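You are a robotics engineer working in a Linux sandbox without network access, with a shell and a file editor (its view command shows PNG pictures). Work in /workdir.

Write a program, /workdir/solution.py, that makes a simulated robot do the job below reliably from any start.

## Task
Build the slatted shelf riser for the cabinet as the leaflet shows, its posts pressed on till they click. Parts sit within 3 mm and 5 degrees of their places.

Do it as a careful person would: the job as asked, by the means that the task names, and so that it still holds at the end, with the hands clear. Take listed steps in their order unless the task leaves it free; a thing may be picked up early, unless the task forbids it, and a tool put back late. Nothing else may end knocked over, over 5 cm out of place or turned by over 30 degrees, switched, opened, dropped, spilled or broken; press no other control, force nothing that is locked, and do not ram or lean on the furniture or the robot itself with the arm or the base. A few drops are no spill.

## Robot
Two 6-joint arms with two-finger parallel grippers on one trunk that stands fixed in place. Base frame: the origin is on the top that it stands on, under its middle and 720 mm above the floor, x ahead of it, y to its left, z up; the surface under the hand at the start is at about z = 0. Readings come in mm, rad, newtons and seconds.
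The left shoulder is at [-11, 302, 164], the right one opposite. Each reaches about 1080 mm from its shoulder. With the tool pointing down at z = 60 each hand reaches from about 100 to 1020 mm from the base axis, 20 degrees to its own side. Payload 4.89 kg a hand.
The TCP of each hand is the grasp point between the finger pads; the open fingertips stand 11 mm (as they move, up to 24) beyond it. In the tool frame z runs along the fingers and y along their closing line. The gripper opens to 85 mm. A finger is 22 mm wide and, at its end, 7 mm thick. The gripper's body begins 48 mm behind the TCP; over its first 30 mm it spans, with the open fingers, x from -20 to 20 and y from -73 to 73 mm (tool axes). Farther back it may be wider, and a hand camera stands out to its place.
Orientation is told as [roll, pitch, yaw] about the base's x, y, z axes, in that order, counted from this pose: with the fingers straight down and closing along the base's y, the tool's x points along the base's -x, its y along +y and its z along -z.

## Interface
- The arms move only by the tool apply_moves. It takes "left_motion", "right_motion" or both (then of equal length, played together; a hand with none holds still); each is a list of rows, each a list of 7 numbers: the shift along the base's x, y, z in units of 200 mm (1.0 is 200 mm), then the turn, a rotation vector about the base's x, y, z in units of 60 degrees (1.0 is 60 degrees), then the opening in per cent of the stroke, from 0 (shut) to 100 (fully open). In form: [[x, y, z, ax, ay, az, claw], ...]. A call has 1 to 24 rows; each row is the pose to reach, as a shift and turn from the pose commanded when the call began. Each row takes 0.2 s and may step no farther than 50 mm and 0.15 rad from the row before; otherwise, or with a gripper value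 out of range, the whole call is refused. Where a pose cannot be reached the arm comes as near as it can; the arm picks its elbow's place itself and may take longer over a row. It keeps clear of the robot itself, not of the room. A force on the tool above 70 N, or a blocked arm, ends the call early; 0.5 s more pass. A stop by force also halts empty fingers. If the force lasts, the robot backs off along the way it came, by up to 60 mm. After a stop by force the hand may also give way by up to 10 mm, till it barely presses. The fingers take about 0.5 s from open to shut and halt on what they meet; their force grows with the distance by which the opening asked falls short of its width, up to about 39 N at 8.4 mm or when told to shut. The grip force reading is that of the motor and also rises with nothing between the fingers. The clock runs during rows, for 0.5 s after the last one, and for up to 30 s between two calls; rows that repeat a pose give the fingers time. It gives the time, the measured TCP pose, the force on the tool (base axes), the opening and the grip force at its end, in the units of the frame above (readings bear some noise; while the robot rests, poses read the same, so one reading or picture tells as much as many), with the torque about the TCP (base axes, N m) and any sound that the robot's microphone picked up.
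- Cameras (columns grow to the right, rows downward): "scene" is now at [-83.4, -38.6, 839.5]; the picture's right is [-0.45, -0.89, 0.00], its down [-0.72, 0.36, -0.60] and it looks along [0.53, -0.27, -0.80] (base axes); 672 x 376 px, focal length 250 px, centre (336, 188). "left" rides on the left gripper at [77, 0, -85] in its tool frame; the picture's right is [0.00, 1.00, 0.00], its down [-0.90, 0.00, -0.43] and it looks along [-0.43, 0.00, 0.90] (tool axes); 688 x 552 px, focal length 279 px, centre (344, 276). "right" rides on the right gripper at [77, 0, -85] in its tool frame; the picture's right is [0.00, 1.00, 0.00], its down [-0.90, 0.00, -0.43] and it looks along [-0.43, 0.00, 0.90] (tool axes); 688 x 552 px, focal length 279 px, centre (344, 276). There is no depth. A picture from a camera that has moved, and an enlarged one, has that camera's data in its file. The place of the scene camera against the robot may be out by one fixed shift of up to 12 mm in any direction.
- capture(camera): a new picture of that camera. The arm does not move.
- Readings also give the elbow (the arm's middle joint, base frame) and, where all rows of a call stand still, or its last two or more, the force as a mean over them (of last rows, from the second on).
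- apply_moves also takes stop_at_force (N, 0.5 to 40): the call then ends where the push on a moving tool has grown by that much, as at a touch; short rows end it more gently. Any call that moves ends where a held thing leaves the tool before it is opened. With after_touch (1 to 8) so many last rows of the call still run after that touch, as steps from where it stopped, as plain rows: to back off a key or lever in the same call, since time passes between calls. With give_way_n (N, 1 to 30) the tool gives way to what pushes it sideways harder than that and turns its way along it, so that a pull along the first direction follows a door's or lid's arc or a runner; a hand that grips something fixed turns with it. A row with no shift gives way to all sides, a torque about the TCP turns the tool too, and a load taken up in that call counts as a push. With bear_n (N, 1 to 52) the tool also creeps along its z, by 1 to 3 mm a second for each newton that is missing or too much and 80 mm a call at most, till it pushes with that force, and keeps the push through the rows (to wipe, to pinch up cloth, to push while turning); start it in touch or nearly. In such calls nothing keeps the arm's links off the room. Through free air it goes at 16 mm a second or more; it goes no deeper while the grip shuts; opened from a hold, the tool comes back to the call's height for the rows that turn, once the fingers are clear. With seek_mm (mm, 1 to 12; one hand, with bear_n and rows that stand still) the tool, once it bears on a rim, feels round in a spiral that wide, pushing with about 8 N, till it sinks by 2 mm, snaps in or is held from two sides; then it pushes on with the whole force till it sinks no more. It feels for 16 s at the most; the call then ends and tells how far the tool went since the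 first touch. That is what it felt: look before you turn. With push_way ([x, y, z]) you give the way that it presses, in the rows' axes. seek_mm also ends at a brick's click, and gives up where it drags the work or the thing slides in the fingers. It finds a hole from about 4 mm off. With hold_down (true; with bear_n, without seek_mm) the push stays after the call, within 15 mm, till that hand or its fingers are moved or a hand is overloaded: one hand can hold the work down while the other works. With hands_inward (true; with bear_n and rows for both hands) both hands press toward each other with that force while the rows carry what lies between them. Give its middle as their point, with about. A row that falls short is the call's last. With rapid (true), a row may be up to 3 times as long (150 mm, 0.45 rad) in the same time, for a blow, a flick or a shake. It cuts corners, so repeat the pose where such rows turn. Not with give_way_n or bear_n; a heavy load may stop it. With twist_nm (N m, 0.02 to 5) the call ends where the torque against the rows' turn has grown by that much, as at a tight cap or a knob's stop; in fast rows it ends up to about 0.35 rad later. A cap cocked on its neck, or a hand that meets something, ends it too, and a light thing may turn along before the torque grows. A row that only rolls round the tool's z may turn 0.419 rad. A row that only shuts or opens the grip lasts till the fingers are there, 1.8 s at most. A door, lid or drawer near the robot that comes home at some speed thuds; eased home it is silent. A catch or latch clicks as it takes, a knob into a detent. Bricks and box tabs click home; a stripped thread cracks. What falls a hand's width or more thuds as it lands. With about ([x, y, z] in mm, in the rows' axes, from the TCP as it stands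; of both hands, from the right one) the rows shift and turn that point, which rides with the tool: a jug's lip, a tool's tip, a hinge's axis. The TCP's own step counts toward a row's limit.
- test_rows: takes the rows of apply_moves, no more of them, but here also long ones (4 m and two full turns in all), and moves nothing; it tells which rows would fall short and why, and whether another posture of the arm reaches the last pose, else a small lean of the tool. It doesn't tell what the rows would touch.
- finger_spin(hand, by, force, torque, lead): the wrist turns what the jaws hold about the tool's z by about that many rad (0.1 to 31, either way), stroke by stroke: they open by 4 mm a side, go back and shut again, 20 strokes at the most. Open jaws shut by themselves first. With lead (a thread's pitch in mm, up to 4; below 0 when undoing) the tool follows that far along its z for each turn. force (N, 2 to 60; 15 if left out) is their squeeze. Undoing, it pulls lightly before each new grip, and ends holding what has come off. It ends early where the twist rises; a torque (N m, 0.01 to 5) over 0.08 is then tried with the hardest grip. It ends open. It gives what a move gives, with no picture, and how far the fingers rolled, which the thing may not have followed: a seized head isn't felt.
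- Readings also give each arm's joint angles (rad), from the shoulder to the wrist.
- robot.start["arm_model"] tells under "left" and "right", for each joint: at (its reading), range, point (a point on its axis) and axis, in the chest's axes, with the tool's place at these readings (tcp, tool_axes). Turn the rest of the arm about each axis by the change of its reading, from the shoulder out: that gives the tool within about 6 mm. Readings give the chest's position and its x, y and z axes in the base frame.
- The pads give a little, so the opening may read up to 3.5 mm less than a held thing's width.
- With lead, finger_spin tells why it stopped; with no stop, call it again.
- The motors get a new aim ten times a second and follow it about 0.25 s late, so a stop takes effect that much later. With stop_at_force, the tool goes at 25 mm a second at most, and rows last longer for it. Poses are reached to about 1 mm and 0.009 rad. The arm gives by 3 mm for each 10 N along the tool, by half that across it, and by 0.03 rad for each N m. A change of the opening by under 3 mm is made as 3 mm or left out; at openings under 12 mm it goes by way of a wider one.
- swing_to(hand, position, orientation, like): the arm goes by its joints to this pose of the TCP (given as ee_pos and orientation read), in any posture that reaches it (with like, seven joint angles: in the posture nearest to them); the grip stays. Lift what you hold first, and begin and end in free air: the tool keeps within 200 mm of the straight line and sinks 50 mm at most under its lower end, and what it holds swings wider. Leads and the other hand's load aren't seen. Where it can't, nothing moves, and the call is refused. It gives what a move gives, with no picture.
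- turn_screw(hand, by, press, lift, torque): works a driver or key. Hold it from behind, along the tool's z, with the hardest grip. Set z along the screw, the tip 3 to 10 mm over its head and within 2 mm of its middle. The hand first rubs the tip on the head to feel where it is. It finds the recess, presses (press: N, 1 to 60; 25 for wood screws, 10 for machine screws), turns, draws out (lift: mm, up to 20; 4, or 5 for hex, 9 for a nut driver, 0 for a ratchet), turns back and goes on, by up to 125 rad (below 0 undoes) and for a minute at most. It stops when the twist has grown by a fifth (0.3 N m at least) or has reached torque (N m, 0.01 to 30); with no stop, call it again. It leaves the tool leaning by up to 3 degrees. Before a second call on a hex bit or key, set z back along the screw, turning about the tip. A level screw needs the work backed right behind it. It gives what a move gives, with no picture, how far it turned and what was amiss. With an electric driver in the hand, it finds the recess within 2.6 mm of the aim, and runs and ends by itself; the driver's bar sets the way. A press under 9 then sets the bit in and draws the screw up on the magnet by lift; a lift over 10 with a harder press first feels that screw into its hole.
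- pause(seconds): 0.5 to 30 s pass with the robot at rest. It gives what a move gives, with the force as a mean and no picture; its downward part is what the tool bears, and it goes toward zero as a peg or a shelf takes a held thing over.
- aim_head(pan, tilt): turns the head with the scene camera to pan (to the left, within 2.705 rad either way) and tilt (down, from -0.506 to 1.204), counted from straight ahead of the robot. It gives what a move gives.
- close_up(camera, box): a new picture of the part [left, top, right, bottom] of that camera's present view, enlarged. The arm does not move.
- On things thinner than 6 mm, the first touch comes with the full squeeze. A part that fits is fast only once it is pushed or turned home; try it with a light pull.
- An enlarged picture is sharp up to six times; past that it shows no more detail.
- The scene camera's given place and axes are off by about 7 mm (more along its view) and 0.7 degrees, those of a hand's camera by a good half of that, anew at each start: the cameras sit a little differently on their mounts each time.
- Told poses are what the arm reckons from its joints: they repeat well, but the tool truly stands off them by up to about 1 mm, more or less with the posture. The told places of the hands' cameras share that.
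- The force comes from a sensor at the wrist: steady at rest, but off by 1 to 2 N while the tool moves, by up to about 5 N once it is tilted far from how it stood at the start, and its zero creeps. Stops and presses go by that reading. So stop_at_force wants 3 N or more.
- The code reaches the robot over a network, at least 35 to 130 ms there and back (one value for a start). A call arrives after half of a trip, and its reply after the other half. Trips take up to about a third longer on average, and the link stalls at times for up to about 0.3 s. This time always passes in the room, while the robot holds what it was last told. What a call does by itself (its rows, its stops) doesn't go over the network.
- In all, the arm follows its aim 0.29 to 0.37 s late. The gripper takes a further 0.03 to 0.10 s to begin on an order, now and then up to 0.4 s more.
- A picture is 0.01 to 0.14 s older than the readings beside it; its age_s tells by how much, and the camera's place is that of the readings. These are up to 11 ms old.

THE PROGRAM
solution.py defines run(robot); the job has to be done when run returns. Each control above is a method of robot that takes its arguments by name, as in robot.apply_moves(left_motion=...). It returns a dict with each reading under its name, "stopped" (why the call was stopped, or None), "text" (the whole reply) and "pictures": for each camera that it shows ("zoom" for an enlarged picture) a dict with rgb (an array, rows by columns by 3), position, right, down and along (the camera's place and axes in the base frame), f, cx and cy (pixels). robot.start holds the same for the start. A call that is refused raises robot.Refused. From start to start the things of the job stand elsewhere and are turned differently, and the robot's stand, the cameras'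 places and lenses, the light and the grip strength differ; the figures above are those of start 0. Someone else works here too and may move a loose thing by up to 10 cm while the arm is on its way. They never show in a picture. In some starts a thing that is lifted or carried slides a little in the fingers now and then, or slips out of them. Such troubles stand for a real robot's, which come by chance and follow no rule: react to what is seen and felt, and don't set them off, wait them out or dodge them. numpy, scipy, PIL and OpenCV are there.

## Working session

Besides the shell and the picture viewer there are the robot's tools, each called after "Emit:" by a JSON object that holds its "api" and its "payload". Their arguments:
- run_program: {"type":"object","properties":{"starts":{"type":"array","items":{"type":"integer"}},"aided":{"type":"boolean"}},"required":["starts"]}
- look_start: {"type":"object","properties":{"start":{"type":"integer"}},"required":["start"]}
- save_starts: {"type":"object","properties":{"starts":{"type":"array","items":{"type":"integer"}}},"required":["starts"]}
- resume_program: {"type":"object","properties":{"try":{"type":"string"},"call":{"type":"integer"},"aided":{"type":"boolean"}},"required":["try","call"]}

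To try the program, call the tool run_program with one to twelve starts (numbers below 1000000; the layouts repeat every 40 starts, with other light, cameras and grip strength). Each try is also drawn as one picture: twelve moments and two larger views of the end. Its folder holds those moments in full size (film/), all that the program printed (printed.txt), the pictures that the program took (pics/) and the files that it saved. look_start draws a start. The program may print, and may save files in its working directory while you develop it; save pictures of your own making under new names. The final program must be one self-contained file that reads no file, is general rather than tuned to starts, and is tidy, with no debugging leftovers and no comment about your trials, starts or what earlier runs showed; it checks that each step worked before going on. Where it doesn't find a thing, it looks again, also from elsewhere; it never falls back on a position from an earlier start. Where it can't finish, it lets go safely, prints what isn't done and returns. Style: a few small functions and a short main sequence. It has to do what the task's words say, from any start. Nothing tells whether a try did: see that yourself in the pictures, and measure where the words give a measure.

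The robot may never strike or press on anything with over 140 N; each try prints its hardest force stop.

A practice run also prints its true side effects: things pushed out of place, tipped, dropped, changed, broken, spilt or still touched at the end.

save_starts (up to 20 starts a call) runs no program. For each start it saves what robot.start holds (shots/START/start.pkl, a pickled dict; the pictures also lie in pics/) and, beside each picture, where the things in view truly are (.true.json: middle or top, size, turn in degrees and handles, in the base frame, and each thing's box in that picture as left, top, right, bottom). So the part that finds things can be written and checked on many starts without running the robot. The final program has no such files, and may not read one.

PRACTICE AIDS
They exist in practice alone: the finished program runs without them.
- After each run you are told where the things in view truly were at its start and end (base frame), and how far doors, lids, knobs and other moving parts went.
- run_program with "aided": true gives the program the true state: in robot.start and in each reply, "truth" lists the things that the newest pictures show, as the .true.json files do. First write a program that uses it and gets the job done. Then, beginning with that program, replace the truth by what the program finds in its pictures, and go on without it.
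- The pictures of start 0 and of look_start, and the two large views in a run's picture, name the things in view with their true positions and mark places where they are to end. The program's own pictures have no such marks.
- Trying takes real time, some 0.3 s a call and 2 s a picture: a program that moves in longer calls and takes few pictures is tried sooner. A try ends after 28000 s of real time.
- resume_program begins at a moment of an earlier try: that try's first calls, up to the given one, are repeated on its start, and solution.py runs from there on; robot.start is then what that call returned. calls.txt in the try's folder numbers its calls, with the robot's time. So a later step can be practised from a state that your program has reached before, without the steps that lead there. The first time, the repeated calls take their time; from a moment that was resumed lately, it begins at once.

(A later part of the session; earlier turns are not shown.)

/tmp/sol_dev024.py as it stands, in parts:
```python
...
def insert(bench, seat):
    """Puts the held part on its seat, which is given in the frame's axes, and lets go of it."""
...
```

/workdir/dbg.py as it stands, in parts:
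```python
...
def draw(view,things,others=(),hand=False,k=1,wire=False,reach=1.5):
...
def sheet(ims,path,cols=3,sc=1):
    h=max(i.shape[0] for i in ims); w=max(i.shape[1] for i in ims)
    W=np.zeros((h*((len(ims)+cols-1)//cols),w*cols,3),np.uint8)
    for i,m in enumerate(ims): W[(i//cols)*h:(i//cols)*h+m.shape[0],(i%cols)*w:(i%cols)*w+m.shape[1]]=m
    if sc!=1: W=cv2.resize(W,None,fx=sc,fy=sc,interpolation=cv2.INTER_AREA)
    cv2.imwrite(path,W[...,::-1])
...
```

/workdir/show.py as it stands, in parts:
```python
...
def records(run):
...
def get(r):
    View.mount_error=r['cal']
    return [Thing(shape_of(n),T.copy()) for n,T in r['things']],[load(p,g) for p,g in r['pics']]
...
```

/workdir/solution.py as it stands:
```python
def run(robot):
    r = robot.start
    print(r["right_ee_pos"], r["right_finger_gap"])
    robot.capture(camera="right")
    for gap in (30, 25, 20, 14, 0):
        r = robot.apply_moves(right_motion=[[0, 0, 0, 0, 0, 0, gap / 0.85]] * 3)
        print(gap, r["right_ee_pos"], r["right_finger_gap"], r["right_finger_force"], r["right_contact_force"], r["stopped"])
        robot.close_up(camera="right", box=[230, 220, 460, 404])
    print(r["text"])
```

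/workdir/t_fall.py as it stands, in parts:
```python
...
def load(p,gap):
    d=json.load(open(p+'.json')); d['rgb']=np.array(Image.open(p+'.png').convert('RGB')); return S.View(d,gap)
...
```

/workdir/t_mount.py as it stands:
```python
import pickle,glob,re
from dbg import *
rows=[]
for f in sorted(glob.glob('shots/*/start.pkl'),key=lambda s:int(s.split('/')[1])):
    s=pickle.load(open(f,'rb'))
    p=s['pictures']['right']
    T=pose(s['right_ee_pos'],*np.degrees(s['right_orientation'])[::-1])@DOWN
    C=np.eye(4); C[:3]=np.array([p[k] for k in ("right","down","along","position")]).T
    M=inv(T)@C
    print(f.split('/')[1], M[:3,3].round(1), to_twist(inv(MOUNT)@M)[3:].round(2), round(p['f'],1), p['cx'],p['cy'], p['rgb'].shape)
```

```bash
cd /workdir && ls runs/025_start104/pics; cat runs/025_start104/pics/*right*.json | head -c 1200; echo; grep -H "^mount" runs/0*/log.txt | cut -c6-; grep -v "^  [rl] " runs/024_start104/log.txt | head -5; grep "^  r" runs/024_start104/log.txt | head -12 | cut -c1-150
```

```text
250_right.json
250_right.png
252_zoom.json
252_zoom.png
254_zoom.json
254_zoom.png
256_zoom.json
256_zoom.png
258_zoom.json
258_zoom.png
260_zoom.json
260_zoom.png
{"position": [241.1, -280.1, 121.9], "right": [0.0101, 0.9996, 0.0282], "down": [0.9035, -0.0212, 0.428], "along": [0.4285, 0.0211, -0.9034], "f": 278.9, "cx": 344.0, "cy": 276.0, "age_s": 0.039}
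012_start15/log.txt:mount [0.32 -3.45 -3.05 0.11 0.04 0.03]
013_start16/log.txt:mount [2.39 4.43 8.15 0.44 -0.07 -0.08]
013_start18/log.txt:mount [3.3 -0.92 0.57 0.29 0.07 -0.]
013_start2/log.txt:mount [2.69 2.07 -4.13 0.17 0.17 0.06]
013_start22/log.txt:mount [-0.92 -1.41 -3.11 -0.1 -0. 0.01]
013_start37/log.txt:mount [1.43 0.96 4.65 0.07 0.24 0.09]
013_start7/log.txt:mount [-0.3 -1.23 0.2 -0.17 0.35 0.16]
015_start11/log.txt:mount [3.67 -1.9 -8.18 -0.26 -0.09 0.4]
015_start14/log.txt:mount [-0.03 2.72 -2.13 0.01 0.03 -0.12]
015_start16/log.txt:mount [2.43 3.86 7.66 0.33 -0.19 0.42]
015_start18/log.txt:mount [3.59 -0.99 0.25 0.27 -0.01 0.11]
015_start26/log.txt:mount [0.45 4.57 8.31 -0.16 0.02 -0.4]
015_start28/log.txt:mount [1.19 4.84 5.99 0.11 0.28 0.28]
015_start36/log.txt:mount [-4.25 -3.42 2.37 0.19 0.14 0.51]
015_start37/log.txt:mount [1.01 1.45 4.88 0.18 0.28 0.26]
016_start40/log.txt:mount [1.34 0.35 2.29 -0.1 0.02 -0.49]
016_start41/log.txt:mount [0.66 -0.76 -3.9 -0.06 0.09 -0.33]
016_start43/log.txt:mount [-2.57 0.65 6.44 0.25 0.28 -0.02]
016_start44/log.txt:mount [-1.7 -1.63 1.88 0.27 -0.22 -0.11]
016_start56/log.txt:mount [-1.26 3.74 -2.18 0.14 0.14 0.13]
016_start69/log.txt:mount [-0.05 1.42 3.15 -0.19 -0.14 0.17]
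016_start74/log.txt:mount [-1.35 0.3 2.63 -0.05 -0.04 0.32]
016_start79/log.txt:mount [-2.55 -2.52 5.6 -0.33 0.33 -0.05]
018_start45/log.txt:mount [-5.09 2.37 -4.92 0.31 -0.2 0.24]
018_start46/log.txt:mount [1.39 0.74 -0.51 0.11 0.12 -0.13]
018_start47/log.txt:mount [2.41 -0.44 5.55 0.05 0.58 0.06]
018_start48/log.txt:mount [-0.77 4.05 -5.68 -0.11 -0.22 0.37]
018_start49/log.txt:mount [2.82 1.66 11.33 0.21 0.06 -0.03]
018_start50/log.txt:mount [0.14 -4.64 -1.94 -0.17 0.26 -0.15]
018_start52/log.txt:mount [-3.09 1.54 6.14 0.2 0.09 0.26]
018_start53/log.txt:mount [2.03 1.44 3.54 -0.16 0.05 0.41]
018_start57/log.txt:mount [-0.94 2.56 -3.71 0.14 -0.17 0.08]
018_start59/log.txt:mount [-3.62 -1.91 -2.15 0.16 0.23 0.2]
018_start60/log.txt:mount [-0.89 3.43 -4.03 0.1 -0. -0.04]
018_start96/log.txt:mount [3.28 -0.92 7.67 -0.12 0.66 -0.31]
019_start21/log.txt:mount [2.34 -2.65 2.82 0.23 -0.13 0.28]
019_start23/log.txt:mount [-1.32 2.9 5.16 0.35 -0.03 -0.08]
019_start24/log.txt:mount [2.58 0.1 7. -0.14 -0.03 0.41]
019_start25/log.txt:mount [0.82 0.82 -1.39 -0.18 0.2 0.05]
019_start27/log.txt:mount [2.95 0.72 8.62 -0.01 0.11 -0.14]
019_start30/log.txt:mount [-0.66 4.28 -3.86 0.11 0.05 -0.11]
020_start24/log.txt:mount [2.56 -0.02 6.93 -0.15 -0.03 0.41]
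020_start25/log.txt:mount [1.15 0.69 -1.4 -0.2 0.18 0.08]
020_start27/log.txt:mount [2.28 1.04 8.88 0.05 0.18 -0.13]
020_start30/log.txt:mount [-0.4 4.59 -3.7 0.17 0.01 -0.13]
020_start31/log.txt:mount [-4.78 0.03 -2.79 0.57 0.3 0.33]
020_start32/log.txt:mount [1.02 0.78 -0.71 0.13 -0.01 0.28]
020_start33/log.txt:mount [0.37 0.13 4.99 0.32 0.11 0.2]
020_start35/log.txt:mount [-0.8 -1.92 -5.39 0.08 -0.12 0.37]
021_start24/log.txt:mount [2.57 -0.15 6.91 -0.17 -0.03 0.42]
021_start25/log.txt:mount [0.96 0.56 -1.39 -0.22 0.19 0.05]
021_start27/log.txt:mount [2.43 0.84 8.75 0.02 0.17 -0.13]
021_start30/log.txt:mount [-0.7 4.34 -3.98 0.11 0.06 -0.11]
021_start31/log.txt:mount [-4.85 -0.45 -2.92 0.5 0.29 0.33]
021_start32/log.txt:mount [1.35 0.34 -0.89 0.05 -0.03 0.24]
021_start33/log.txt:mount [0.69 0.13 4.84 0.29 0.06 0.2]
021_start35/log.txt:mount [-0.58 -1.59 -5.33 0.13 -0.16 0.39]
023_start64/log.txt:mount [-0.84 0.03 -4.65 0.06 -0.02 -0.03]
023_start67/log.txt:mount [1.36 3.88 0.54 -0.14 0.22 -0.15]
023_start70/log.txt:mount [0.05 -3.39 0.74 0.07 0.43 -0.31]
023_start73/log.txt:mount [3.19 2.51 1.47 -0.03 0.23 0.17]
024_start104/log.txt:mount [1.8 1.81 -18.86 0.21 -0. -0.27]
024_start105/log.txt:mount [1.2 0.54 -7.07 -0.12 0.58 -0.11]
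024_start107/log.txt:mount [-0.73 2.62 4.79 0.23 0.05 -0.18]
024_start110/log.txt:mount [-2.42 -0.84 4.91 -0.34 -0.72 -0.46]
024_start113/log.txt:mount [-2.51 3.52 -0.63 -0.04 -0.23 0.25]
024_start117/log.txt:mount [5.86 -0.79 -7.66 -0.21 -0.08 0.52]
024_start119/log.txt:mount [2.61 3.64 7.54 -0.69 0.2 -0.3]
024_start136/log.txt:mount [0.26 -0.95 -10.17 0.05 0.33 0.1]
024_start82/log.txt:mount [0.05 3.28 3.2 0.23 -0.24 0.09]
024_start87/log.txt:mount [-0.29 -0.9 -0.99 0.18 -0.01 -0.01]
024_start93/log.txt:mount [-1.52 2.55 9.14 -0.45 -0.35 0.39]
024_start98/log.txt:mount [-2.69 -0.45 7.16 -0.12 0.32 0.06]
frame 0.85 [343.71 -509.29 -0.11 91.5 0. -0.]
frame 0.82 [340.05 -506.47 -0.1 91.2 -0.01 -0.]
frame 0.85 [340.01 -506.6 -0.12 91.49 -0.01 -0.]
mount [1.8 1.81 -18.86 0.21 -0. -0.27]
fixed [array([523., -504., 0.]), array([332., -232., 0.]), array([338., -780., 0.])] [[40. 225. 141.]]
  r t=5.2/14 to [340. -850. 320. 0. 8. 0.] e [-0.2 -0.5 0.1 -0.2 0. 0.] F [-0.1 -0.3 0.3] gap 85.1 
  r t=8.1/22 to [340. -640. 320. 0. 8. 0.] e [-2.6 0.3 6.3 0.1 0.1 -0.] F [-0.1 -0.1 0.2] gap 85.1 
  r t=11.1/30 to [340. -430. 320. 0. 8. 0.] e [-2.3 -0.6 4.5 0.1 0.1 -0.] F [-0.4 -0.1 -0.3] gap 85.1 
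  r t=14.1/39 to [340. -200. 320. 0. 8. 0.] e [-0.4 -0.2 3.2 -0.4 -0.1 0.1] F [-0.7 0. 0.1] gap 85.1 
  r t=22.6/64 to [368.7 -509.3 245. 90. 0. 0.] e [-1.3 0.3 2.5 0.2 0.1 -0.4] F [-0.2 0.6 -0.3] gap 85.1 
  r t=27.2/77 to [368.7 -509.3 245. 0. 0. 0.] e [1.9 -3.3 1.2 -0. 0.5 0.1] F [-0.1 -0.1 -0.3] gap 85.1 
  r t=32.1/89 to [368.7 -509.3 245. -90. 0. 0.] e [-2.6 0.5 1. 0. 0.2 -0.] F [0.3 0. -0.1] gap 85.1 
  r t=60.6/232 to [428.4 -614.8 97.9 1.5 -0. 0.] e [1.7 4.2 0.5 -0. 0. -0.1] F [-0.2 -0.5 0.6] gap 32.4 
  r t=64.0/243 to [428.4 -614.8 42.9 1.5 -0. 0.] e [-2. -0.7 0.8 0.1 0. -0.2] F [0.3 -0.2 0.3] gap 32.4 {'stop_at_force': 6} 
  r t=65.7/248 to [426.3 -615.5 43.7 1.3 0. 0.1] e [0. 0. 0.1 -0.1 -0. 0.1] F [0.3 0.4 1.1] gap 14.7 
  r t=67.1/255 to [433.9 -614.8 42.9 1.5 -0. 0.] e [-0.8 0. 0.5 0.1 0.3 0.5] F [-6.4 2.1 2.9] gap 15.2 
  r t=68.4/261 to [439.4 -614.8 42.9 1.5 -0. 0.] e [-0.9 0. -0.1 0.2 0.1 0.4] F [-8.6 0.6 6.9] gap 15.2 
```

Emit:
{"api": "save_starts", "payload": {"starts": [104,105,107,110,113,117,119,136,64,98,144,184,224,1024]}}

```text
shots/104: start.pkl, pics/000_scene.true.json, pics/000_right.true.json, pics/000_left.true.json
shots/105: start.pkl, pics/000_scene.true.json, pics/000_right.true.json, pics/000_left.true.json
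shots/107: start.pkl, pics/000_scene.true.json, pics/000_right.true.json, pics/000_left.true.json
shots/110: start.pkl, pics/000_scene.true.json, pics/000_right.true.json, pics/000_left.true.json
shots/113: start.pkl, pics/000_scene.true.json, pics/000_right.true.json, pics/000_left.true.json
shots/117: start.pkl, pics/000_scene.true.json, pics/000_right.true.json, pics/000_left.true.json
shots/119: start.pkl, pics/000_scene.true.json, pics/000_right.true.json, pics/000_left.true.json
shots/136: start.pkl, pics/000_scene.true.json, pics/000_right.true.json, pics/000_left.true.json
shots/64: start.pkl, pics/000_scene.true.json, pics/000_right.true.json, pics/000_left.true.json
shots/98: start.pkl, pics/000_scene.true.json, pics/000_right.true.json, pics/000_left.true.json
shots/144: start.pkl, pics/000_scene.true.json, pics/000_right.true.json, pics/000_left.true.json
shots/184: start.pkl, pics/000_scene.true.json, pics/000_right.true.json, pics/000_left.true.json
shots/224: start.pkl, pics/000_scene.true.json, pics/000_right.true.json, pics/000_left.true.json
shots/1024: start.pkl, pics/000_scene.true.json, pics/000_right.true.json, pics/000_left.true.json
```

```bash
cd /workdir && python3 t_mount.py | tail -14; python3 - <<'EOF'
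import pickle
s=pickle.load(open('/workdir/shots/104/start.pkl','rb'))
print(s['text'][:1500]); print({k:v for k,v in s['pictures']['right'].items() if k!='rgb'})
EOF
```

```text
64 [ 76.5   0.7 -84.1] [ 0.03 -0.04  0.01] 278.9 344.0 276.0 (552, 688, 3)
98 [ 77.7   0.  -84.1] [ 0.02 -0.07  0.01] 278.9 344.0 276.0 (552, 688, 3)
104 [ 72.4   0.2 -75.7] [ 0.02  0.01 -0.04] 278.9 344.0 276.0 (552, 688, 3)
105 [ 76.6   0.6 -84.5] [-0.08 -0.03  0.07] 278.9 344.0 276.0 (552, 688, 3)
107 [ 77.4   0.7 -84.1] [-0.09 -0.01  0.04] 278.9 344.0 276.0 (552, 688, 3)
110 [ 77.1  -0.4 -84.3] [0.01 0.03 0.14] 278.9 344.0 276.0 (552, 688, 3)
113 [ 77.7  -0.1 -84. ] [-0.03 -0.06 -0.06] 278.9 344.0 276.0 (552, 688, 3)
117 [ 76.6  -0.8 -84.6] [0.02 0.09 0.01] 278.9 344.0 276.0 (552, 688, 3)
119 [ 76.1  -0.8 -84.1] [ 0.01  0.02 -0.04] 278.9 344.0 276.0 (552, 688, 3)
136 [ 76.2   0.6 -83.7] [ 0.05 -0.06  0.07] 278.9 344.0 276.0 (552, 688, 3)
144 [ 77.2  -0.7 -84.3] [ 0.03 -0.   -0.03] 278.9 344.0 276.0 (552, 688, 3)
184 [ 76.8   0.9 -84.5] [ 0.06 -0.02 -0.  ] 278.9 344.0 276.0 (552, 688, 3)
224 [ 77.2  -0.8 -84.3] [ 0.08  0.07 -0.07] 278.9 344.0 276.0 (552, 688, 3)
1024 [ 78.1  -0.4 -83.9] [-0.09 -0.04  0.02] 278.9 344.0 276.0 (552, 688, 3)
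time_s: 0.0
left_ee_pos: [383.2, -63.6, 344.8]
left_orientation: [0.0, 0.0, 0.0]
left_contact_force: [0.0, 0.0, 0.0]
left_wrist_torque: [0.0, 0.0, 0.0]
left_finger_gap: 85.1
left_finger_force: 0.0
left_joint angles: [0.749, 0.175, 0.0, 1.384, 1.56, 1.571, 0.749]
left_elbow: [109.0, 364.0, 582.8]
right_ee_pos: [350.5, -894.4, 265.2]
right_orientation: [0.002, 0.0, 0.0]
right_contact_force: [0.0, 0.0, 0.0]
right_wrist_torque: [0.0, 0.0, 0.0]
right_finger_gap: 85.1
right_finger_force: 0.1
right_joint angles: [-1.265, 0.133, 0.0, 1.639, 1.77, 1.571, -1.265]
right_elbow: [83.9, -471.0, 585.0]
chest position: [-0.0, 0.3, 163.7]
chest axes: [[1.0, 0.0, 0.0], [0.0, 1.0, 0.0], [0.0, 0.0, 1.0]]
head pan, tilt: [-0.681, 1.011]
{'position': array([ 278.1, -894.4,  340.9]), 'right': array([-7.0e-04,  1.0e+00,  1.8e-03]), 'down': array([ 9.029e-01, -1.000e-04,  4.297e-01]), 'along': array([ 0.4297,  0.0019, -0.9029]), 'f': 278.9, 'cx': 344.0, 'cy': 276.0, 'age_s': 0.034}
```

Emit:
{"api": "save_starts", "payload": {"starts": [2001,2002,2003,2004,2005,2006,2007,2008,2009,2010,2011,2012,2013,2014,2015,2016,2017,2018,2019,2020]}}

```text
shots/2001: start.pkl, pics/000_scene.true.json, pics/000_right.true.json, pics/000_left.true.json
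shots/2002: start.pkl, pics/000_scene.true.json, pics/000_right.true.json, pics/000_left.true.json
shots/2003: start.pkl, pics/000_scene.true.json, pics/000_right.true.json, pics/000_left.true.json
shots/2004: start.pkl, pics/000_scene.true.json, pics/000_right.true.json, pics/000_left.true.json
shots/2005: start.pkl, pics/000_scene.true.json, pics/000_right.true.json, pics/000_left.true.json
shots/2006: start.pkl, pics/000_scene.true.json, pics/000_right.true.json, pics/000_left.true.json
shots/2007: start.pkl, pics/000_scene.true.json, pics/000_right.true.json, pics/000_left.true.json
shots/2008: start.pkl, pics/000_scene.true.json, pics/000_right.true.json, pics/000_left.true.json
shots/2009: start.pkl, pics/000_scene.true.json, pics/000_right.true.json, pics/000_left.true.json
shots/2010: start.pkl, pics/000_scene.true.json, pics/000_right.true.json, pics/000_left.true.json
shots/2011: start.pkl, pics/000_scene.true.json, pics/000_right.true.json, pics/000_left.true.json
shots/2012: start.pkl, pics/000_scene.true.json, pics/000_right.true.json, pics/000_left.true.json
shots/2013: start.pkl, pics/000_scene.true.json, pics/000_right.true.json, pics/000_left.true.json
shots/2014: start.pkl, pics/000_scene.true.json, pics/000_right.true.json, pics/000_left.true.json
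shots/2015: start.pkl, pics/000_scene.true.json, pics/000_right.true.json, pics/000_left.true.json
shots/2016: start.pkl, pics/000_scene.true.json, pics/000_right.true.json, pics/000_left.true.json
shots/2017: start.pkl, pics/000_scene.true.json, pics/000_right.true.json, pics/000_left.true.json
shots/2018: start.pkl, pics/000_scene.true.json, pics/000_right.true.json, pics/000_left.true.json
shots/2019: start.pkl, pics/000_scene.true.json, pics/000_right.true.json, pics/000_left.true.json
shots/2020: start.pkl, pics/000_scene.true.json, pics/000_right.true.json, pics/000_left.true.json
```

Emit:
{"api": "save_starts", "payload": {"starts": [512021,612022,712023,812024,912025,112026,212027,312028,412029,52030,62031,72032,82033,92034,12035,22036,32037,42038,999039,998000]}}

```text
shots/512021: start.pkl, pics/000_scene.true.json, pics/000_right.true.json, pics/000_left.true.json
shots/612022: start.pkl, pics/000_scene.true.json, pics/000_right.true.json, pics/000_left.true.json
shots/712023: start.pkl, pics/000_scene.true.json, pics/000_right.true.json, pics/000_left.true.json
shots/812024: start.pkl, pics/000_scene.true.json, pics/000_right.true.json, pics/000_left.true.json
shots/912025: start.pkl, pics/000_scene.true.json, pics/000_right.true.json, pics/000_left.true.json
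shots/112026: start.pkl, pics/000_scene.true.json, pics/000_right.true.json, pics/000_left.true.json
shots/212027: start.pkl, pics/000_scene.true.json, pics/000_right.true.json, pics/000_left.true.json
shots/312028: start.pkl, pics/000_scene.true.json, pics/000_right.true.json, pics/000_left.true.json
shots/412029: start.pkl, pics/000_scene.true.json, pics/000_right.true.json, pics/000_left.true.json
shots/52030: start.pkl, pics/000_scene.true.json, pics/000_right.true.json, pics/000_left.true.json
shots/62031: start.pkl, pics/000_scene.true.json, pics/000_right.true.json, pics/000_left.true.json
shots/72032: start.pkl, pics/000_scene.true.json, pics/000_right.true.json, pics/000_left.true.json
shots/82033: start.pkl, pics/000_scene.true.json, pics/000_right.true.json, pics/000_left.true.json
shots/92034: start.pkl, pics/000_scene.true.json, pics/000_right.true.json, pics/000_left.true.json
shots/12035: start.pkl, pics/000_scene.true.json, pics/000_right.true.json, pics/000_left.true.json
shots/22036: start.pkl, pics/000_scene.true.json, pics/000_right.true.json, pics/000_left.true.json
shots/32037: start.pkl, pics/000_scene.true.json, pics/000_right.true.json, pics/000_left.true.json
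shots/42038: start.pkl, pics/000_scene.true.json, pics/000_right.true.json, pics/000_left.true.json
shots/999039: start.pkl, pics/000_scene.true.json, pics/000_right.true.json, pics/000_left.true.json
shots/998000: start.pkl, pics/000_scene.true.json, pics/000_right.true.json, pics/000_left.true.json
```

```bash
cd /workdir && cat > t_slide.py <<'EOF'
import glob,re,collections, numpy as np
out=collections.defaultdict(list)
for f in sorted(glob.glob('runs/0[12]*/log.txt')):
    run=int(f[5:8])
    if run<15 or run in (19,20,21): continue
    L=[l for l in open(f) if not l.startswith('  ')]
    kind=None
    for i,l in enumerate(L):
        m=re.match(r'plan (\w+)',l)
        if m: kind=m.group(1); first=True; last=None
        if l.startswith('in hand') and kind and first:
            last=[float(x) for x in re.findall(r'\[([-\d\. ]+)\]',l)[-1].split()]
        if l.startswith('frame near') and kind and first and last:
            out[kind].append((f[5:-8],last)); first=False
for k,v in out.items():
    a=np.array([x[1] for x in v])
    print(k,len(v),'median',np.median(a,0))
    for n,x in v:
        if abs(x[2]-np.median(a[:,2]))>1.8 or abs(x[0])>2.5 or abs(x[4])>4: print('   ',n,x)
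EOF
python3 t_slide.py
```

```text
post 172 median [-0.045 -0.03   0.28   0.     0.18   0.   ]
    015_start11 [-2.41, -0.17, 3.16, 0.02, 0.99, 0.01]
    015_start14 [-2.01, 0.1, 2.72, -0.02, 0.79, 0.02]
    015_start14 [-1.79, 0.3, 2.38, -0.11, 0.8, 0.03]
    015_start16 [-1.55, 0.06, 2.13, -0.1, 0.91, 0.01]
    015_start18 [-1.91, -0.14, 2.52, -0.18, 0.9, -0.01]
    015_start18 [-1.48, -0.03, 2.44, -0.05, 0.59, 0.01]
    015_start26 [-1.59, 0.03, 2.56, -0.02, 0.53, 0.01]
    015_start26 [-1.33, 0.1, 2.53, -0.06, 0.39, 0.02]
    015_start26 [-1.52, 0.01, 21.35, -0.27, 0.26, -0.01]
    015_start26 [-2.11, -0.01, 3.03, -0.06, 0.78, -0.03]
    015_start28 [-1.58, 0.15, 2.2, -0.27, 0.88, 0.0]
    015_start36 [-2.94, -0.08, 4.11, 0.07, 1.11, -0.01]
    015_start37 [-2.3, -0.11, 2.75, -0.13, 1.16, -0.01]
    015_start37 [-0.92, -0.14, 2.56, 0.04, 0.17, -0.02]
    015_start37 [-1.62, -0.24, 2.19, 0.06, 0.73, -0.02]
    015_start37 [-1.97, -0.09, 2.38, -0.2, 0.92, -0.0]
    016_start43 [-6.45, -0.03, 5.11, 0.24, 8.05, -0.0]
    016_start43 [-1.13, 0.02, 20.28, -0.05, 0.88, 0.01]
    016_start44 [-2.96, -0.01, 6.38, -0.05, 1.01, 0.0]
    016_start69 [-3.0, -0.13, 5.93, -0.0, 1.08, -0.01]
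    016_start79 [-3.9, 0.17, 4.72, 0.05, 1.71, 0.01]
    018_start57 [-1.17, -0.15, 7.76, 0.11, 0.24, 0.0]
    023_start70 [-6.27, -0.11, 4.72, 0.09, 7.85, -0.0]
    024_start107 [-3.59, 0.1, 4.97, 0.08, 1.21, -0.0]
    024_start117 [-2.04, 0.27, 6.31, -0.09, 0.53, 0.01]
    024_start119 [-3.99, -0.09, 4.67, 0.07, 1.61, 0.01]
    024_start87 [0.64, -0.19, 3.56, 0.1, -0.09, -0.01]
    024_start93 [-2.93, 0.15, 8.74, -0.17, 1.13, 0.01]
rail 84 median [ 0.05  -0.015 -0.2   -0.025 -0.18   0.   ]
    015_start14 [-4.09, 0.2, 3.7, -0.03, 6.61, -0.01]
    015_start16 [-2.03, -0.41, 2.0, 0.04, -0.12, -0.18]
    015_start16 [-1.44, -0.34, 2.28, 0.09, -1.13, -0.09]
    016_start69 [0.34, -0.03, 1.79, 0.12, -3.1, 0.03]
    016_start74 [0.75, -0.57, 2.04, 0.01, -3.13, 0.1]
    018_start57 [0.85, -0.1, 1.97, -0.04, -3.18, -0.16]
    024_start113 [1.14, -0.36, 0.53, 0.0, -4.2, 0.14]
    024_start113 [1.26, -0.11, 2.04, 0.0, -2.7, 0.05]
    024_start136 [1.33, 0.02, 2.97, -0.04, -3.98, -0.05]
    024_start82 [0.01, 0.27, -2.77, -0.11, 0.32, -0.01]
slat 191 median [-0.04  0.01  0.25  0.01  0.02  0.  ]
    015_start14 [0.0, 0.19, 2.26, -0.03, -1.11, -0.03]
    015_start18 [0.03, -0.14, -2.06, 0.01, 2.92, -0.23]
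    015_start26 [-0.0, 0.03, 3.35, -0.0, -1.9, -0.07]
    018_start47 [-0.66, 0.1, 2.69, -0.02, 2.0, -0.01]
    018_start48 [-0.97, -0.09, 3.41, 0.01, 3.09, 0.06]
    024_start113 [-0.81, -0.31, 3.0, 0.05, 3.16, 0.09]
    024_start87 [-2.03, -0.29, -0.06, 0.05, 4.27, -0.03]
```

```bash
cd /workdir && python3 t_mount.py | tail -40 | awk '{print}' | cut -c1-60 | python3 -c "
import sys,re
for l in sys.stdin:
    v=[float(x) for x in re.findall(r'-?\d+\.\d*',l)[:3]]
    if abs(v[0]-77)>1.3 or abs(v[1])>1.3 or abs(v[2]+84.2)>0.7: print(l,end='')
"; python3 - <<'EOF'
import os; os.chdir('/workdir')
import sys; sys.path.insert(0,'.')
from show import *
R=records('024_start87')
r=[r for r in R if r['tag']=='take'][-1]
th,vs=get(r)
v=vs[0]; print(v.gap)
a=draw(v,[],hand=True,k=3)[780:1500,560:1500]
b=draw(v,[],hand=False,k=3)[780:1500,560:1500]
sheet([a,b],'/tmp/o.png',2)
EOF
```

```text
36.9
```

View /tmp/o.png

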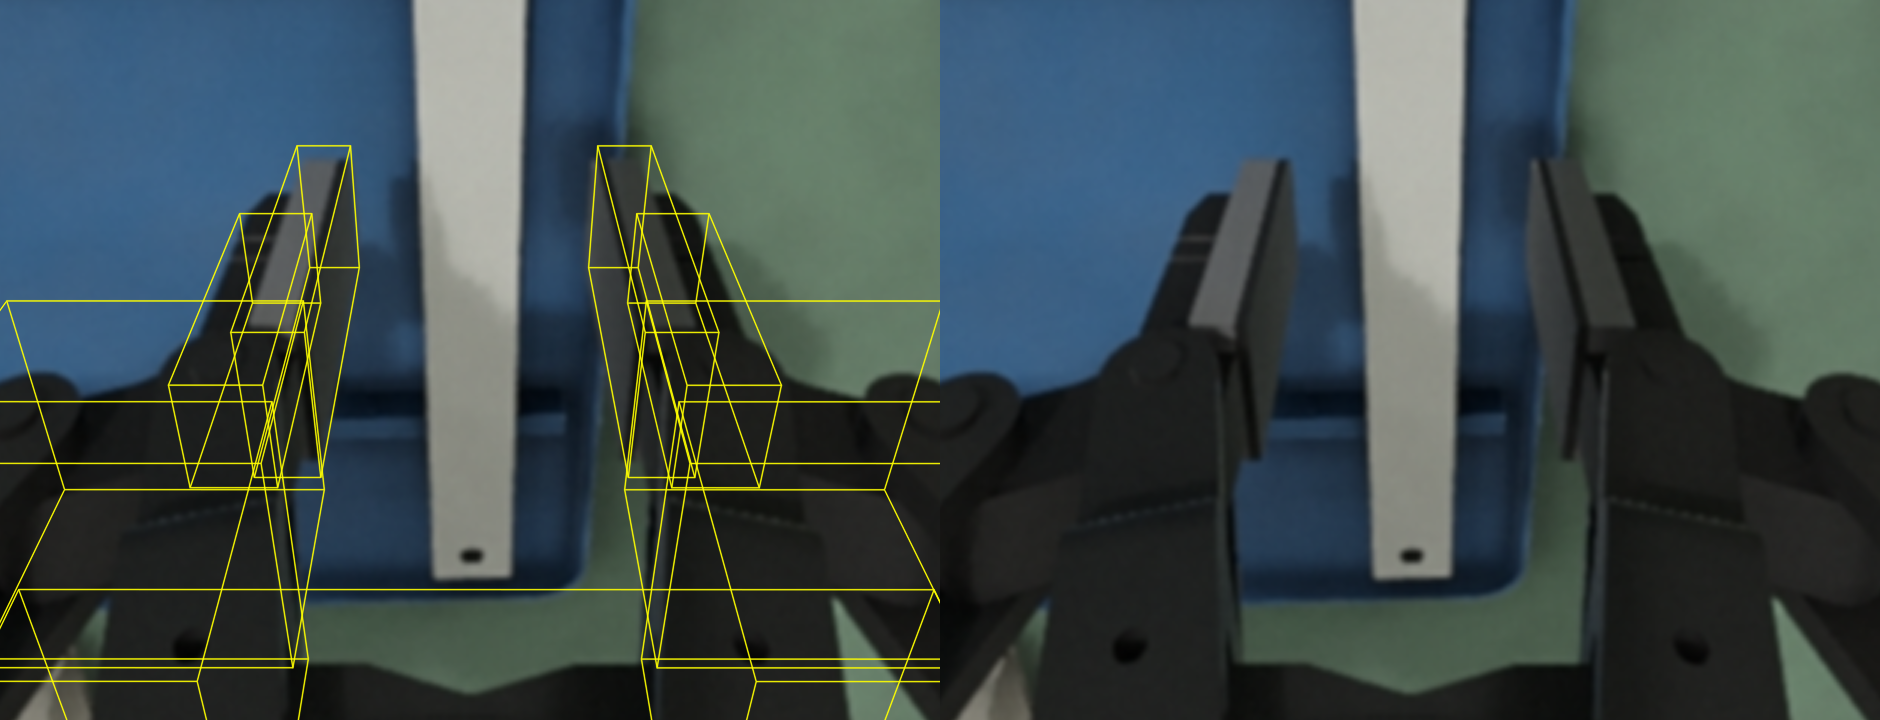

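```bash
cd /workdir && sed -n '1,/FAILED/p' runs/024_start98/log.txt | cut -c1-190 | tail -90; echo; grep -E "^slide|^frame " runs/015_start18/log.txt | head -20; cat t_lay.py
```

```text
  l t=3.3/9 to [420. 300. 350. 0. 0. 0.] e [-0.2 0.2 0.3 0. 0. -0.2] F [-0.1 -0.4 0.2] gap 85.1 
  r t=5.3/14 to [340. -850. 320. 0. 8. 0.] e [-0.2 0. 0.3 0. 0.1 -0.1] F [0. -0.3 -0.9] gap 85.1 
  r t=8.1/23 to [340. -640. 320. 0. 8. 0.] e [1.2 -0.1 -0.7 0. 0.1 -0.1] F [-0.6 -1.1 -0.2] gap 85.1 
  r t=11.0/31 to [340. -430. 320. 0. 8. 0.] e [-0.7 -0.5 0.4 0.2 -0.3 -0.1] F [0.3 -1. -0.6] gap 85.1 
  r t=13.9/40 to [340. -200. 320. 0. 8. 0.] e [0.7 1.1 -0.1 -0.1 -0.1 0.] F [0.1 -0.7 -1.1] gap 85.1 
frame 0.83 [299.45 -470.18 0.04 8.96 0. 0.]
  r t=22.4/65 to [325.3 -470.3 245. 90. 0. 0.] e [1.2 -0.4 0. -0. 0.2 0.2] F [-0.6 -0.4 -0.1] gap 85.1 
  r t=26.9/75 to [325.3 -470.3 245. 0. 0. 0.] e [-0. -0.3 -0.3 -0.2 0.2 0.1] F [0. -1. 0.2] gap 85.1 
  r t=31.5/87 to [325.3 -470.3 245. -90. 0. 0.] e [-0.2 0.2 0. -0.2 0.2 -0.] F [-0.3 -0.7 -0.7] gap 85.1 
frame 0.78 [302.33 -471.61 0.04 8.8 -0. -0.]
frame 0.8 [302.3 -471.68 0.2 8.95 -0.02 -0.]
mount [-2.69 -0.45 7.16 -0.12 0.32 0.06]
fixed [array([459., -434., 0.]), array([278., -744., 177.]), array([278., -180., 6.])] [[40. 225. 141.]]
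loose post[330,-658,54,-2,0,0](0.77,0.6) post[328,-718,54,-2,0,0](0.69,0.5) post[228,-715,54,88,0,0](0.58,0.6) post[231,-654,54,-2,0,0](0.68,0.7) slat[271,-83,19,5,0,1](0.93,0.0) slat[287,-2
slide: radius 121.0 134.0 margin 24.0 -> 202.0 227.0 7.0 80.0 [56. 12. 0.]
  r t=58.6/225 to [424.7 -539. 98.2 8.9 -0. -0.] e [0.3 0.2 0.3 0.2 0.1 -0.2] F [0. -0.7 -0.2] gap 31.9 
  r t=61.9/234 to [424.7 -539. 43.2 8.9 -0. -0.] e [-0.1 0.2 0.2 -0.1 -0.4 -0.2] F [0.2 -0.6 -0.4] gap 31.9 {'stop_at_force': 6} 
  r t=63.4/239 to [424.6 -538.8 43.4 8.7 -0.4 -0.1] e [-0.1 0.2 0. 0.1 0. 0.1] F [-0.6 0.4 0.5] gap 14.8 
  r t=64.7/245 to [427. -531.1 43.2 12.1 -0. -0.] e [0.1 -0.7 0.3 -0.2 0.3 -0.5] F [0.7 -1.4 2.2] gap 15.1 
  r t=66.2/251 to [429.3 -523.2 43.2 15.2 -0. -0.] e [0.1 -0.4 0.1 0.1 -0.3 -0.3] F [-0.7 -1.1 2.1] gap 15.1 
  r t=67.8/258 to [430.9 -515. 43.2 18.3 -0. -0.] e [-0.2 0.3 -0.1 -0.1 0.2 0.1] F [-0.5 -0.8 -0.4] gap 15.1 
  r t=69.3/265 to [432.4 -506.9 43.2 21.4 -0. -0.] e [0.5 0.3 -0.4 0.1 -0.2 -0.1] F [3.4 -0.9 -0.5] gap 15.1 
  r t=70.8/271 to [433.1 -498.4 43.2 24.6 -0. -0.] e [2.1 -0.5 -0.6 -0.1 -0.1 -0.3] F [8.3 -1.8 -0.1] gap 15.7 
  r t=72.3/279 to [433.9 -490. 43.2 27.7 -0. -0.] e [2.4 -1.4 1.7 -0.4 -0.8 0.3] F [18. -4.8 -0.1] gap 16.0 
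  r t=74.7/289 to [436.2 -491.5 44.9 28. -0.5 -0.7] e [0.3 0.7 -0.9 0.2 -0.1 -0.5] F [-0.1 -0.3 -0.1] gap 32.5 
  r t=78.0/299 to [325.6 -518.4 245. 0. 0. 0.] e [-5.2 1. -0.5 0.6 1.2 1.5] F [-0.3 -0.5 -0.1] gap 32.5 
  r t=80.3/307 to [325.6 -418.4 245. 0. 0. 0.] e [-0.1 -0.1 0. 0.1 0. 0.1] F [-0.3 -0.8 -0.3] gap 32.5 
frame 0.8 [302.43 -457.49 0.11 24.11 -0.01 -0.]
slide: radius 107.0 155.0 margin 9.0 -> 196.0 226.0 11.0 65.0 [52. 8. 0.]
  r t=84.3/319 to [368.4 -334.3 98.1 24.1 -0. -0.] e [-0.3 -0.2 0.8 0.1 -0.4 -0.1] F [-0.5 -0.8 -0.2] gap 32.5 
  r t=87.6/329 to [368.4 -334.3 43.1 24.1 -0. -0.] e [0.5 -0. -0.7 -0.1 0.2 -0.1] F [-0.3 -0.8 0.] gap 32.5 {'stop_at_force': 6} 
  r t=89.1/334 to [368.8 -334.4 42.4 24. 0.2 0.] e [-0.1 0.2 0. 0.1 0. -0.] F [-1.9 1. 1.2] gap 14.8 
  r t=90.4/340 to [361.5 -331.6 43.1 27.2 -0. -0.] e [4.3 1.3 0. 0.6 -0.6 -0.8] F [16.2 7.2 0.1] gap 15.1 
  r t=92.8/349 to [365.7 -330.3 43.1 26.4 -0.8 0.2] e [0.4 0.1 -1.1 -0.1 -0.1 -0.4] F [-0.3 -0.9 0.1] gap 31.6 
  r t=96.0/358 to [330.3 -405.6 245. 0. 0. 0.] e [-5. -1.2 1. -0. 0.6 1.5] F [-0.3 -0.6 0.4] gap 31.6 
  r t=98.3/365 to [330.3 -505.6 245. 0. 0. 0.] e [-0.2 -0.8 -0.1 -0.3 0. -0.4] F [-0.5 -0.3 -0.1] gap 31.6 
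frame 0.76 [303.61 -454.99 0.07 25.56 -0.01 -0.]
slide: radius 107.0 156.0 margin 7.0 -> 197.0 226.0 8.0 65.0 [52. 12. 0.]
  r t=102.3/377 to [366.4 -330.2 98.1 25.6 -0. -0.] e [0.2 0.5 0.3 0.3 0.3 0.2] F [-0.4 -0.6 0.1] gap 31.6 
  r t=105.8/388 to [366.4 -330.2 43.1 25.6 -0. -0.] e [0. -0. 0.6 -0.3 0. 0.1] F [0.1 -0.7 0.1] gap 31.6 {'stop_at_force': 6} 
  r t=107.3/393 to [366.4 -330.2 43.7 25.7 0.1 -0.2] e [-0.1 0.1 0.1 0.1 0. -0.3] F [0. -1. -0.2] gap 14.8 
  r t=108.7/399 to [359.4 -328.1 43.1 28.7 -0. -0.] e [4. 1. 0.3 0.5 -0.8 -0.9] F [13.8 5.1 0.2] gap 15.1 
  r t=110.2/406 to [352.4 -326.1 43.1 31.8 -0. -0.] e [1.9 0. 0.5 0.1 -0.5 0.3] F [17.6 6.4 -0.1] gap 15.7 
  r t=112.1/412 to [354.3 -326.1 43.6 32.1 -0.5 -0.2] e [0. 0. 0.1 0.1 0.1 0.1] F [-0.2 -0.7 -0.1] gap 31.9 
  r t=115.5/425 to [331.7 -407.2 245. 0. 0. 0.] e [-5.7 -1.1 -1.9 -0. 1.4 0.7] F [-0.1 -0.4 -0.2] gap 31.9 
  r t=117.9/434 to [331.7 -507.2 245. 0. 0. 0.] e [-0.3 -0.3 0.7 -0.1 -0.1 -0.3] F [0.5 0. -0.1] gap 31.9 
frame 0.74 [305.16 -449.74 0.09 28.42 -0.01 0.]
slide: radius 108.0 157.0 margin 4.0 -> 201.0 226.0 7.0 60.0 [52. -12. 0.]
  r t=122.0/446 to [361.6 -322. 98.1 28.4 -0. 0.] e [-0.2 -0.1 -0.4 0.2 -0. 0.1] F [-0.4 -1.1 0.] gap 31.9 
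  r t=125.3/455 to [361.7 -322. 43.1 28.4 -0. 0.] e [0.6 0. 0.3 0.2 -0. 0.1] F [0. -0.5 0.5] gap 31.9 {'stop_at_force': 6} 
  r t=126.8/461 to [362.3 -322. 43.4 28.5 -0.1 0.1] e [-0.1 0.3 0.1 0. -0. -0.1] F [-0.4 1.1 2.1] gap 14.8 
  r t=128.1/467 to [354.5 -320.8 43.1 31.5 -0. -0.] e [1.2 0.1 -0.4 0.3 -0.5 -0.] F [4.1 1.7 0.] gap 14.8 
  r t=129.8/474 to [347.4 -319.6 43.1 34.7 -0. -0.] e [3.1 2. 0.2 0.5 -0.5 -1.1] F [16.1 9.7 0.] gap 15.1 
  r t=131.7/483 to [350.6 -317.6 43.3 33.6 -0.7 0.1] e [0. 0. -0.3 -0. 0. 0.] F [-0.1 -0.6 -0.3] gap 31.6 
  r t=135.1/494 to [331.2 -399.5 245. 0. 0. 0.] e [-4.6 -2.3 0.2 -0. 1.3 1.3] F [0.2 0.1 0.] gap 31.6 
  r t=137.4/503 to [331.2 -499.5 245. 0. 0. 0.] e [0. -0. -0.2 -0.2 -0.2 -0.2] F [-0.4 -0.2 -0.5] gap 31.6 
frame 0.73 [306.49 -447.79 0.15 32.8 -0.01 -0.]
slide: radius 108.0 166.0 margin 0.0 -> 197.0 227.0 8.0 55.0 [48. -8. 0.]
  r t=142.2/518 to [353. -316.1 98.2 -57.2 -0. 0.] e [-0.3 0.2 0.9 0.1 -0.1 0.] F [0.2 -0.9 0.1] gap 31.6 
  r t=145.5/527 to [353. -316.1 43.2 -57.2 -0. 0.] e [0.7 0.2 -0.9 0.1 -0.1 0.] F [-0.3 -0.8 0.3] gap 31.6 {'stop_at_force': 6} 
  r t=147.2/534 to [353.7 -315.9 42.3 -57.2 0. 0.1] e [-0.4 -0.1 -0.1 -0.1 0.1 -0.] F [-1.1 -1.2 0.7] gap 14.8 
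  r t=148.6/539 to [345.7 -315.9 43.2 -54.1 -0. 0.] e [0.2 0.3 -1. 0.2 -0.1 -0.4] F [-0.5 2.2 -0.3] gap 14.8 
  r t=150.1/545 to [338.4 -315.8 43.2 -50.9 -0. 0.] e [-0.1 -0.1 0.2 -0.1 -0.2 -0.3] F [-0.2 -0.1 0.1] gap 15.1 
  r t=151.4/550 to [330.9 -316.4 43.2 -47.8 -0. 0.] e [-0.3 -0.1 0.5 -0.1 0.1 -0.2] F [-1.5 0.8 -0.3] gap 15.1 
  r t=152.7/555 to [323.4 -317.1 43.2 -44.7 -0. 0.] e [0.2 0.1 -0.4 -0.2 0. -0.1] F [-1.2 0.1 0.] gap 15.1 
  r t=154.0/561 to [315.8 -318.6 43.2 -41.6 -0. 0.] e [0.4 -0.3 -0.4 -0.1 0.1 0.] F [-2.3 -1.3 0.2] gap 15.1 
  r t=155.5/568 to [308.2 -320.1 43.2 -38.4 -0. 0.] e [-0.7 0.3 0.4 0.3 0. 0.1] F [-1.8 -0.1 0.3] gap 15.1 
  r t=156.8/573 to [300.6 -322.4 43.2 -35.3 -0. 0.] e [0.2 0.1 0. -0. 0. -0.1] F [-2.7 0. 0.1] gap 15.1 
  r t=158.4/580 to [293. -324.7 43.2 -32.2 -0. 0.] e [0.3 -0.2 0.2 -0.2 0. 0.1] F [-1.7 -1.6 0.1] gap 15.1 
  r t=159.9/583 to [293.3 -324.9 43.4 -32.1 -0.1 -0.2] e [0.5 -0.3 1. -0. -0. 1.] F [0.1 -1. -0.2] gap 31.9 
  r t=163.5/592 to [332.1 -414.1 245. 0. 0. 0.] e [-0.2 0.2 -0.4 0.1 -0. -0.1] F [-0.4 -0.1 0.1] gap 31.9 
  r t=165.8/600 to [332.1 -514.1 245. 0. 0. 0.] e [-0.2 -0.3 0.1 0.1 -0. -0.1] F [-0.3 -0.1 0.2] gap 31.9 
frame 0.75 [304.21 -464.35 0.19 56.85 -0.01 -0.]
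slide: radius 144.0 240.0 margin 5.0 -> 195.0 227.0 8.0 30.0 [48. 8. 0.]
FAILED there is no free corner to slide the frame by

frame 0.82 [305.06 -475.9 0. 8.93 -0. 0.01]
frame 0.81 [304.83 -471.99 0. 9.04 -0. 0.]
frame 0.81 [304.8 -471.88 0.12 8.91 -0.01 -0.]
slide: radius 123.0 margin 24.0 -> 209.0 8.0 80.0 [52. -20. 0.]
frame 0.81 [304.81 -455.5 0.23 24.29 -0.01 -0.]
slide: radius 109.0 margin 9.0 -> 209.0 9.0 65.0 [52. -36. 0.]
frame 0.73 [305.6 -454.02 0.25 25.6 -0.01 0.]
slide: radius 109.0 margin 7.0 -> 210.0 8.0 65.0 [52. -36. 0.]
frame 0.76 [306.83 -452.49 0.29 27.07 -0.01 0.]
slide: radius 110.0 margin 5.0 -> 208.0 8.0 65.0 [48. -36. 0.]
frame 0.77 [308.62 -447.6 0.44 30.39 -0.01 -0.]
slide: radius 110.0 margin 2.0 -> 208.0 10.0 60.0 [48. -40. 0.]
frame 0.72 [310.62 -462.91 0.31 54.24 -0.01 -0.]
slide: radius 143.0 margin 4.0 -> 207.0 10.0 35.0 [44. -28. 0.]
frame 0.7 [312.53 -462.05 0.29 78.35 -0.01 -0.01]
slide: radius 156.0 margin 16.0 -> 209.0 7.0 10.0 [44. -32. 0.]
frame 0.75 [356.19 -494.24 0.39 88.29 -0. -0.01]
slide: radius 209.0 margin 7.0 -> 209.0 7.0 0.0 [0. 0. 0.]
frame near 0.74 [-0. 0.01 -0.03] [0.07 -0.17 -0.53] -0.13
frame near 0.77 [-0. 0. 0.1] [-0.41 0.27 0.1] -0.02
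import os; os.chdir('/tmp'); import sys; sys.path.insert(0,'/workdir')
import solution as S, pickle, numpy as np, time, glob, re, cv2
from solution import pose, Thing, apply, inv
S.LOG=open('/dev/null','w')
class R: start=pickle.load(open('/workdir/shots/16/start.pkl','rb'))
runs={}
for d in sorted(glob.glob('/workdir/runs/0*_start*')):
    if int(d.split('/')[-1][:3])>=13 and os.path.exists(d+'/records.pkl') and os.path.exists(d+'/free.png') and 'fixed' in open(d+'/log.txt').read(): runs[int(d.split('start')[-1])%40]=d
def layout(k):
    d=runs[k]; Rec=pickle.load(open(d+'/records.pkl','rb')); i=next(i for i,r in enumerate(Rec) if r['tag']=='loose')
    loose=[Thing(dict(post=S.POST,rail=S.RAIL,slat=S.SLAT)[n],T) for n,T in Rec[i]['things']]
    frame=Thing(S.FRAME,[r for r in Rec[:i] if r['tag']=='frame'][-1]['things'][0][1])
    g=S.Ground.__new__(S.Ground); g.distance=(cv2.imread(d+'/free.png',0)[::-1].astype(float)-100)/4
    fx=re.findall(r'array\(\[(.*?)\]\)',re.search('^fixed.*',open(d+'/log.txt').read(),re.M)[0])
    trays=[Thing(S.TRAY,pose((v[0],v[1],0),v[2])) for v in (np.array(x.split(','),float) for x in fx[1:])]
    return frame,g,S.leaflet_beyond(frame,g),trays,loose
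def trial(k,lag,rng,verbose=False):
    frame,g,leaf,trays,loose=layout(k)
    arm=S.Arm(R(),'right'); arm.obstacle=frame; arm.T=pose((340,-430,320))@S.DOWN
    arm.reaches=lambda path: not arm.brushes(path) and all(arm.posture(T)[1]>(150 if T[2,2]<-0.99 else 178) for T in path)
    for n in range(14):
        goal=S.next_slide(arm,frame,g)
        if goal is None: break
        frame.T=S.shifted(goal@pose(yaw=rng.normal()*lag/3),[*rng.normal(size=2)*lag*(n<2),0])
    P=apply(frame.T,[(x,y,0) for x,y in S.CORNERS])-arm.base; r=np.hypot(P[:,0],P[:,1]); o=np.argsort(r)[:2]
    out=[f"{k} n{n} {S.brief(frame.T)[[0,1,3]].round().astype(int)} r{r[o].round().astype(int)} b{np.degrees(np.arctan2(P[o,1],P[o,0])).round().astype(int)}"]
    built=[]
    for kind in (S.POST,S.RAIL,S.SLAT):
        for seat in sorted([s for s in S.SEATS if s.shape is kind],key=lambda seat: apply(frame.T,seat.place)@(-1,0.3,0)):
            for part in sorted([p for p in loose if p.shape is kind],key=lambda p: arm.radius(p.place)-500*p.T[2,2]-10*p.place[2]):
                things=[frame,leaf,*trays,*[p for p in loose if p is not part]]
                plan=S.plan_transfer(arm,part,[frame.T@seat.T],things,[])
                if plan: break
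                out.append(f'{kind.name}:skip')
            else: return ' '.join(out+['NONE'])
            grip,tg=plan; loose.remove(part); built.append(seat)
            m=next(m for m in (3,0.5,-2) if S.has_room(arm,part.T@grip.come,grip.opening,things,m) and S.has_room(arm,tg@grip.hold,kind.width+8,things,m))
            cant=np.linalg.norm(S.to_twist(inv(grip.hold)@grip.come)[3:]); tilt=np.degrees(np.arccos(-(tg@grip.hold)[2,2]))
            if m<3 or cant>1 or tilt>5 or verbose: out.append(f"{kind.name}{len(built)}(m{m} c{cant:.0f} t{tilt:.0f} x{grip.hold[0,3]:.0f})")
            frame.shape=S.frame_with(built); arm.T=S.aloft(tg@grip.hold,None)
    return ' '.join(out)
if __name__=='__main__':
    for k in [int(a) for a in sys.argv[2:]] or sorted(runs):
        t=time.time(); print(trial(k,float(sys.argv[1]),np.random.default_rng(k)),round(time.time()-t),flush=True) if k in runs else None
```

```bash
cd /workdir && ls runs/024_start98/pics | head -8; python3 - <<'EOF'
import os; os.chdir('/workdir')
import sys; sys.path.insert(0,'.')
from show import *
R=records('024_start98')
r=[r for r in R if r['tag']=='loose'][0]
th,vs=get(r)
ims=[draw(vs[2],[]),draw(vs[4],[]),draw(vs[6],[])]
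f=cv2.imread('runs/024_start98/free.png')[...,::-1][200:700]
sheet(ims+[f],'/tmp/o.png',2)
EOF
```

```text
000_left.json
000_left.png
000_right.json
000_right.png
000_scene.json
000_scene.png
005_right.json
005_right.png
```

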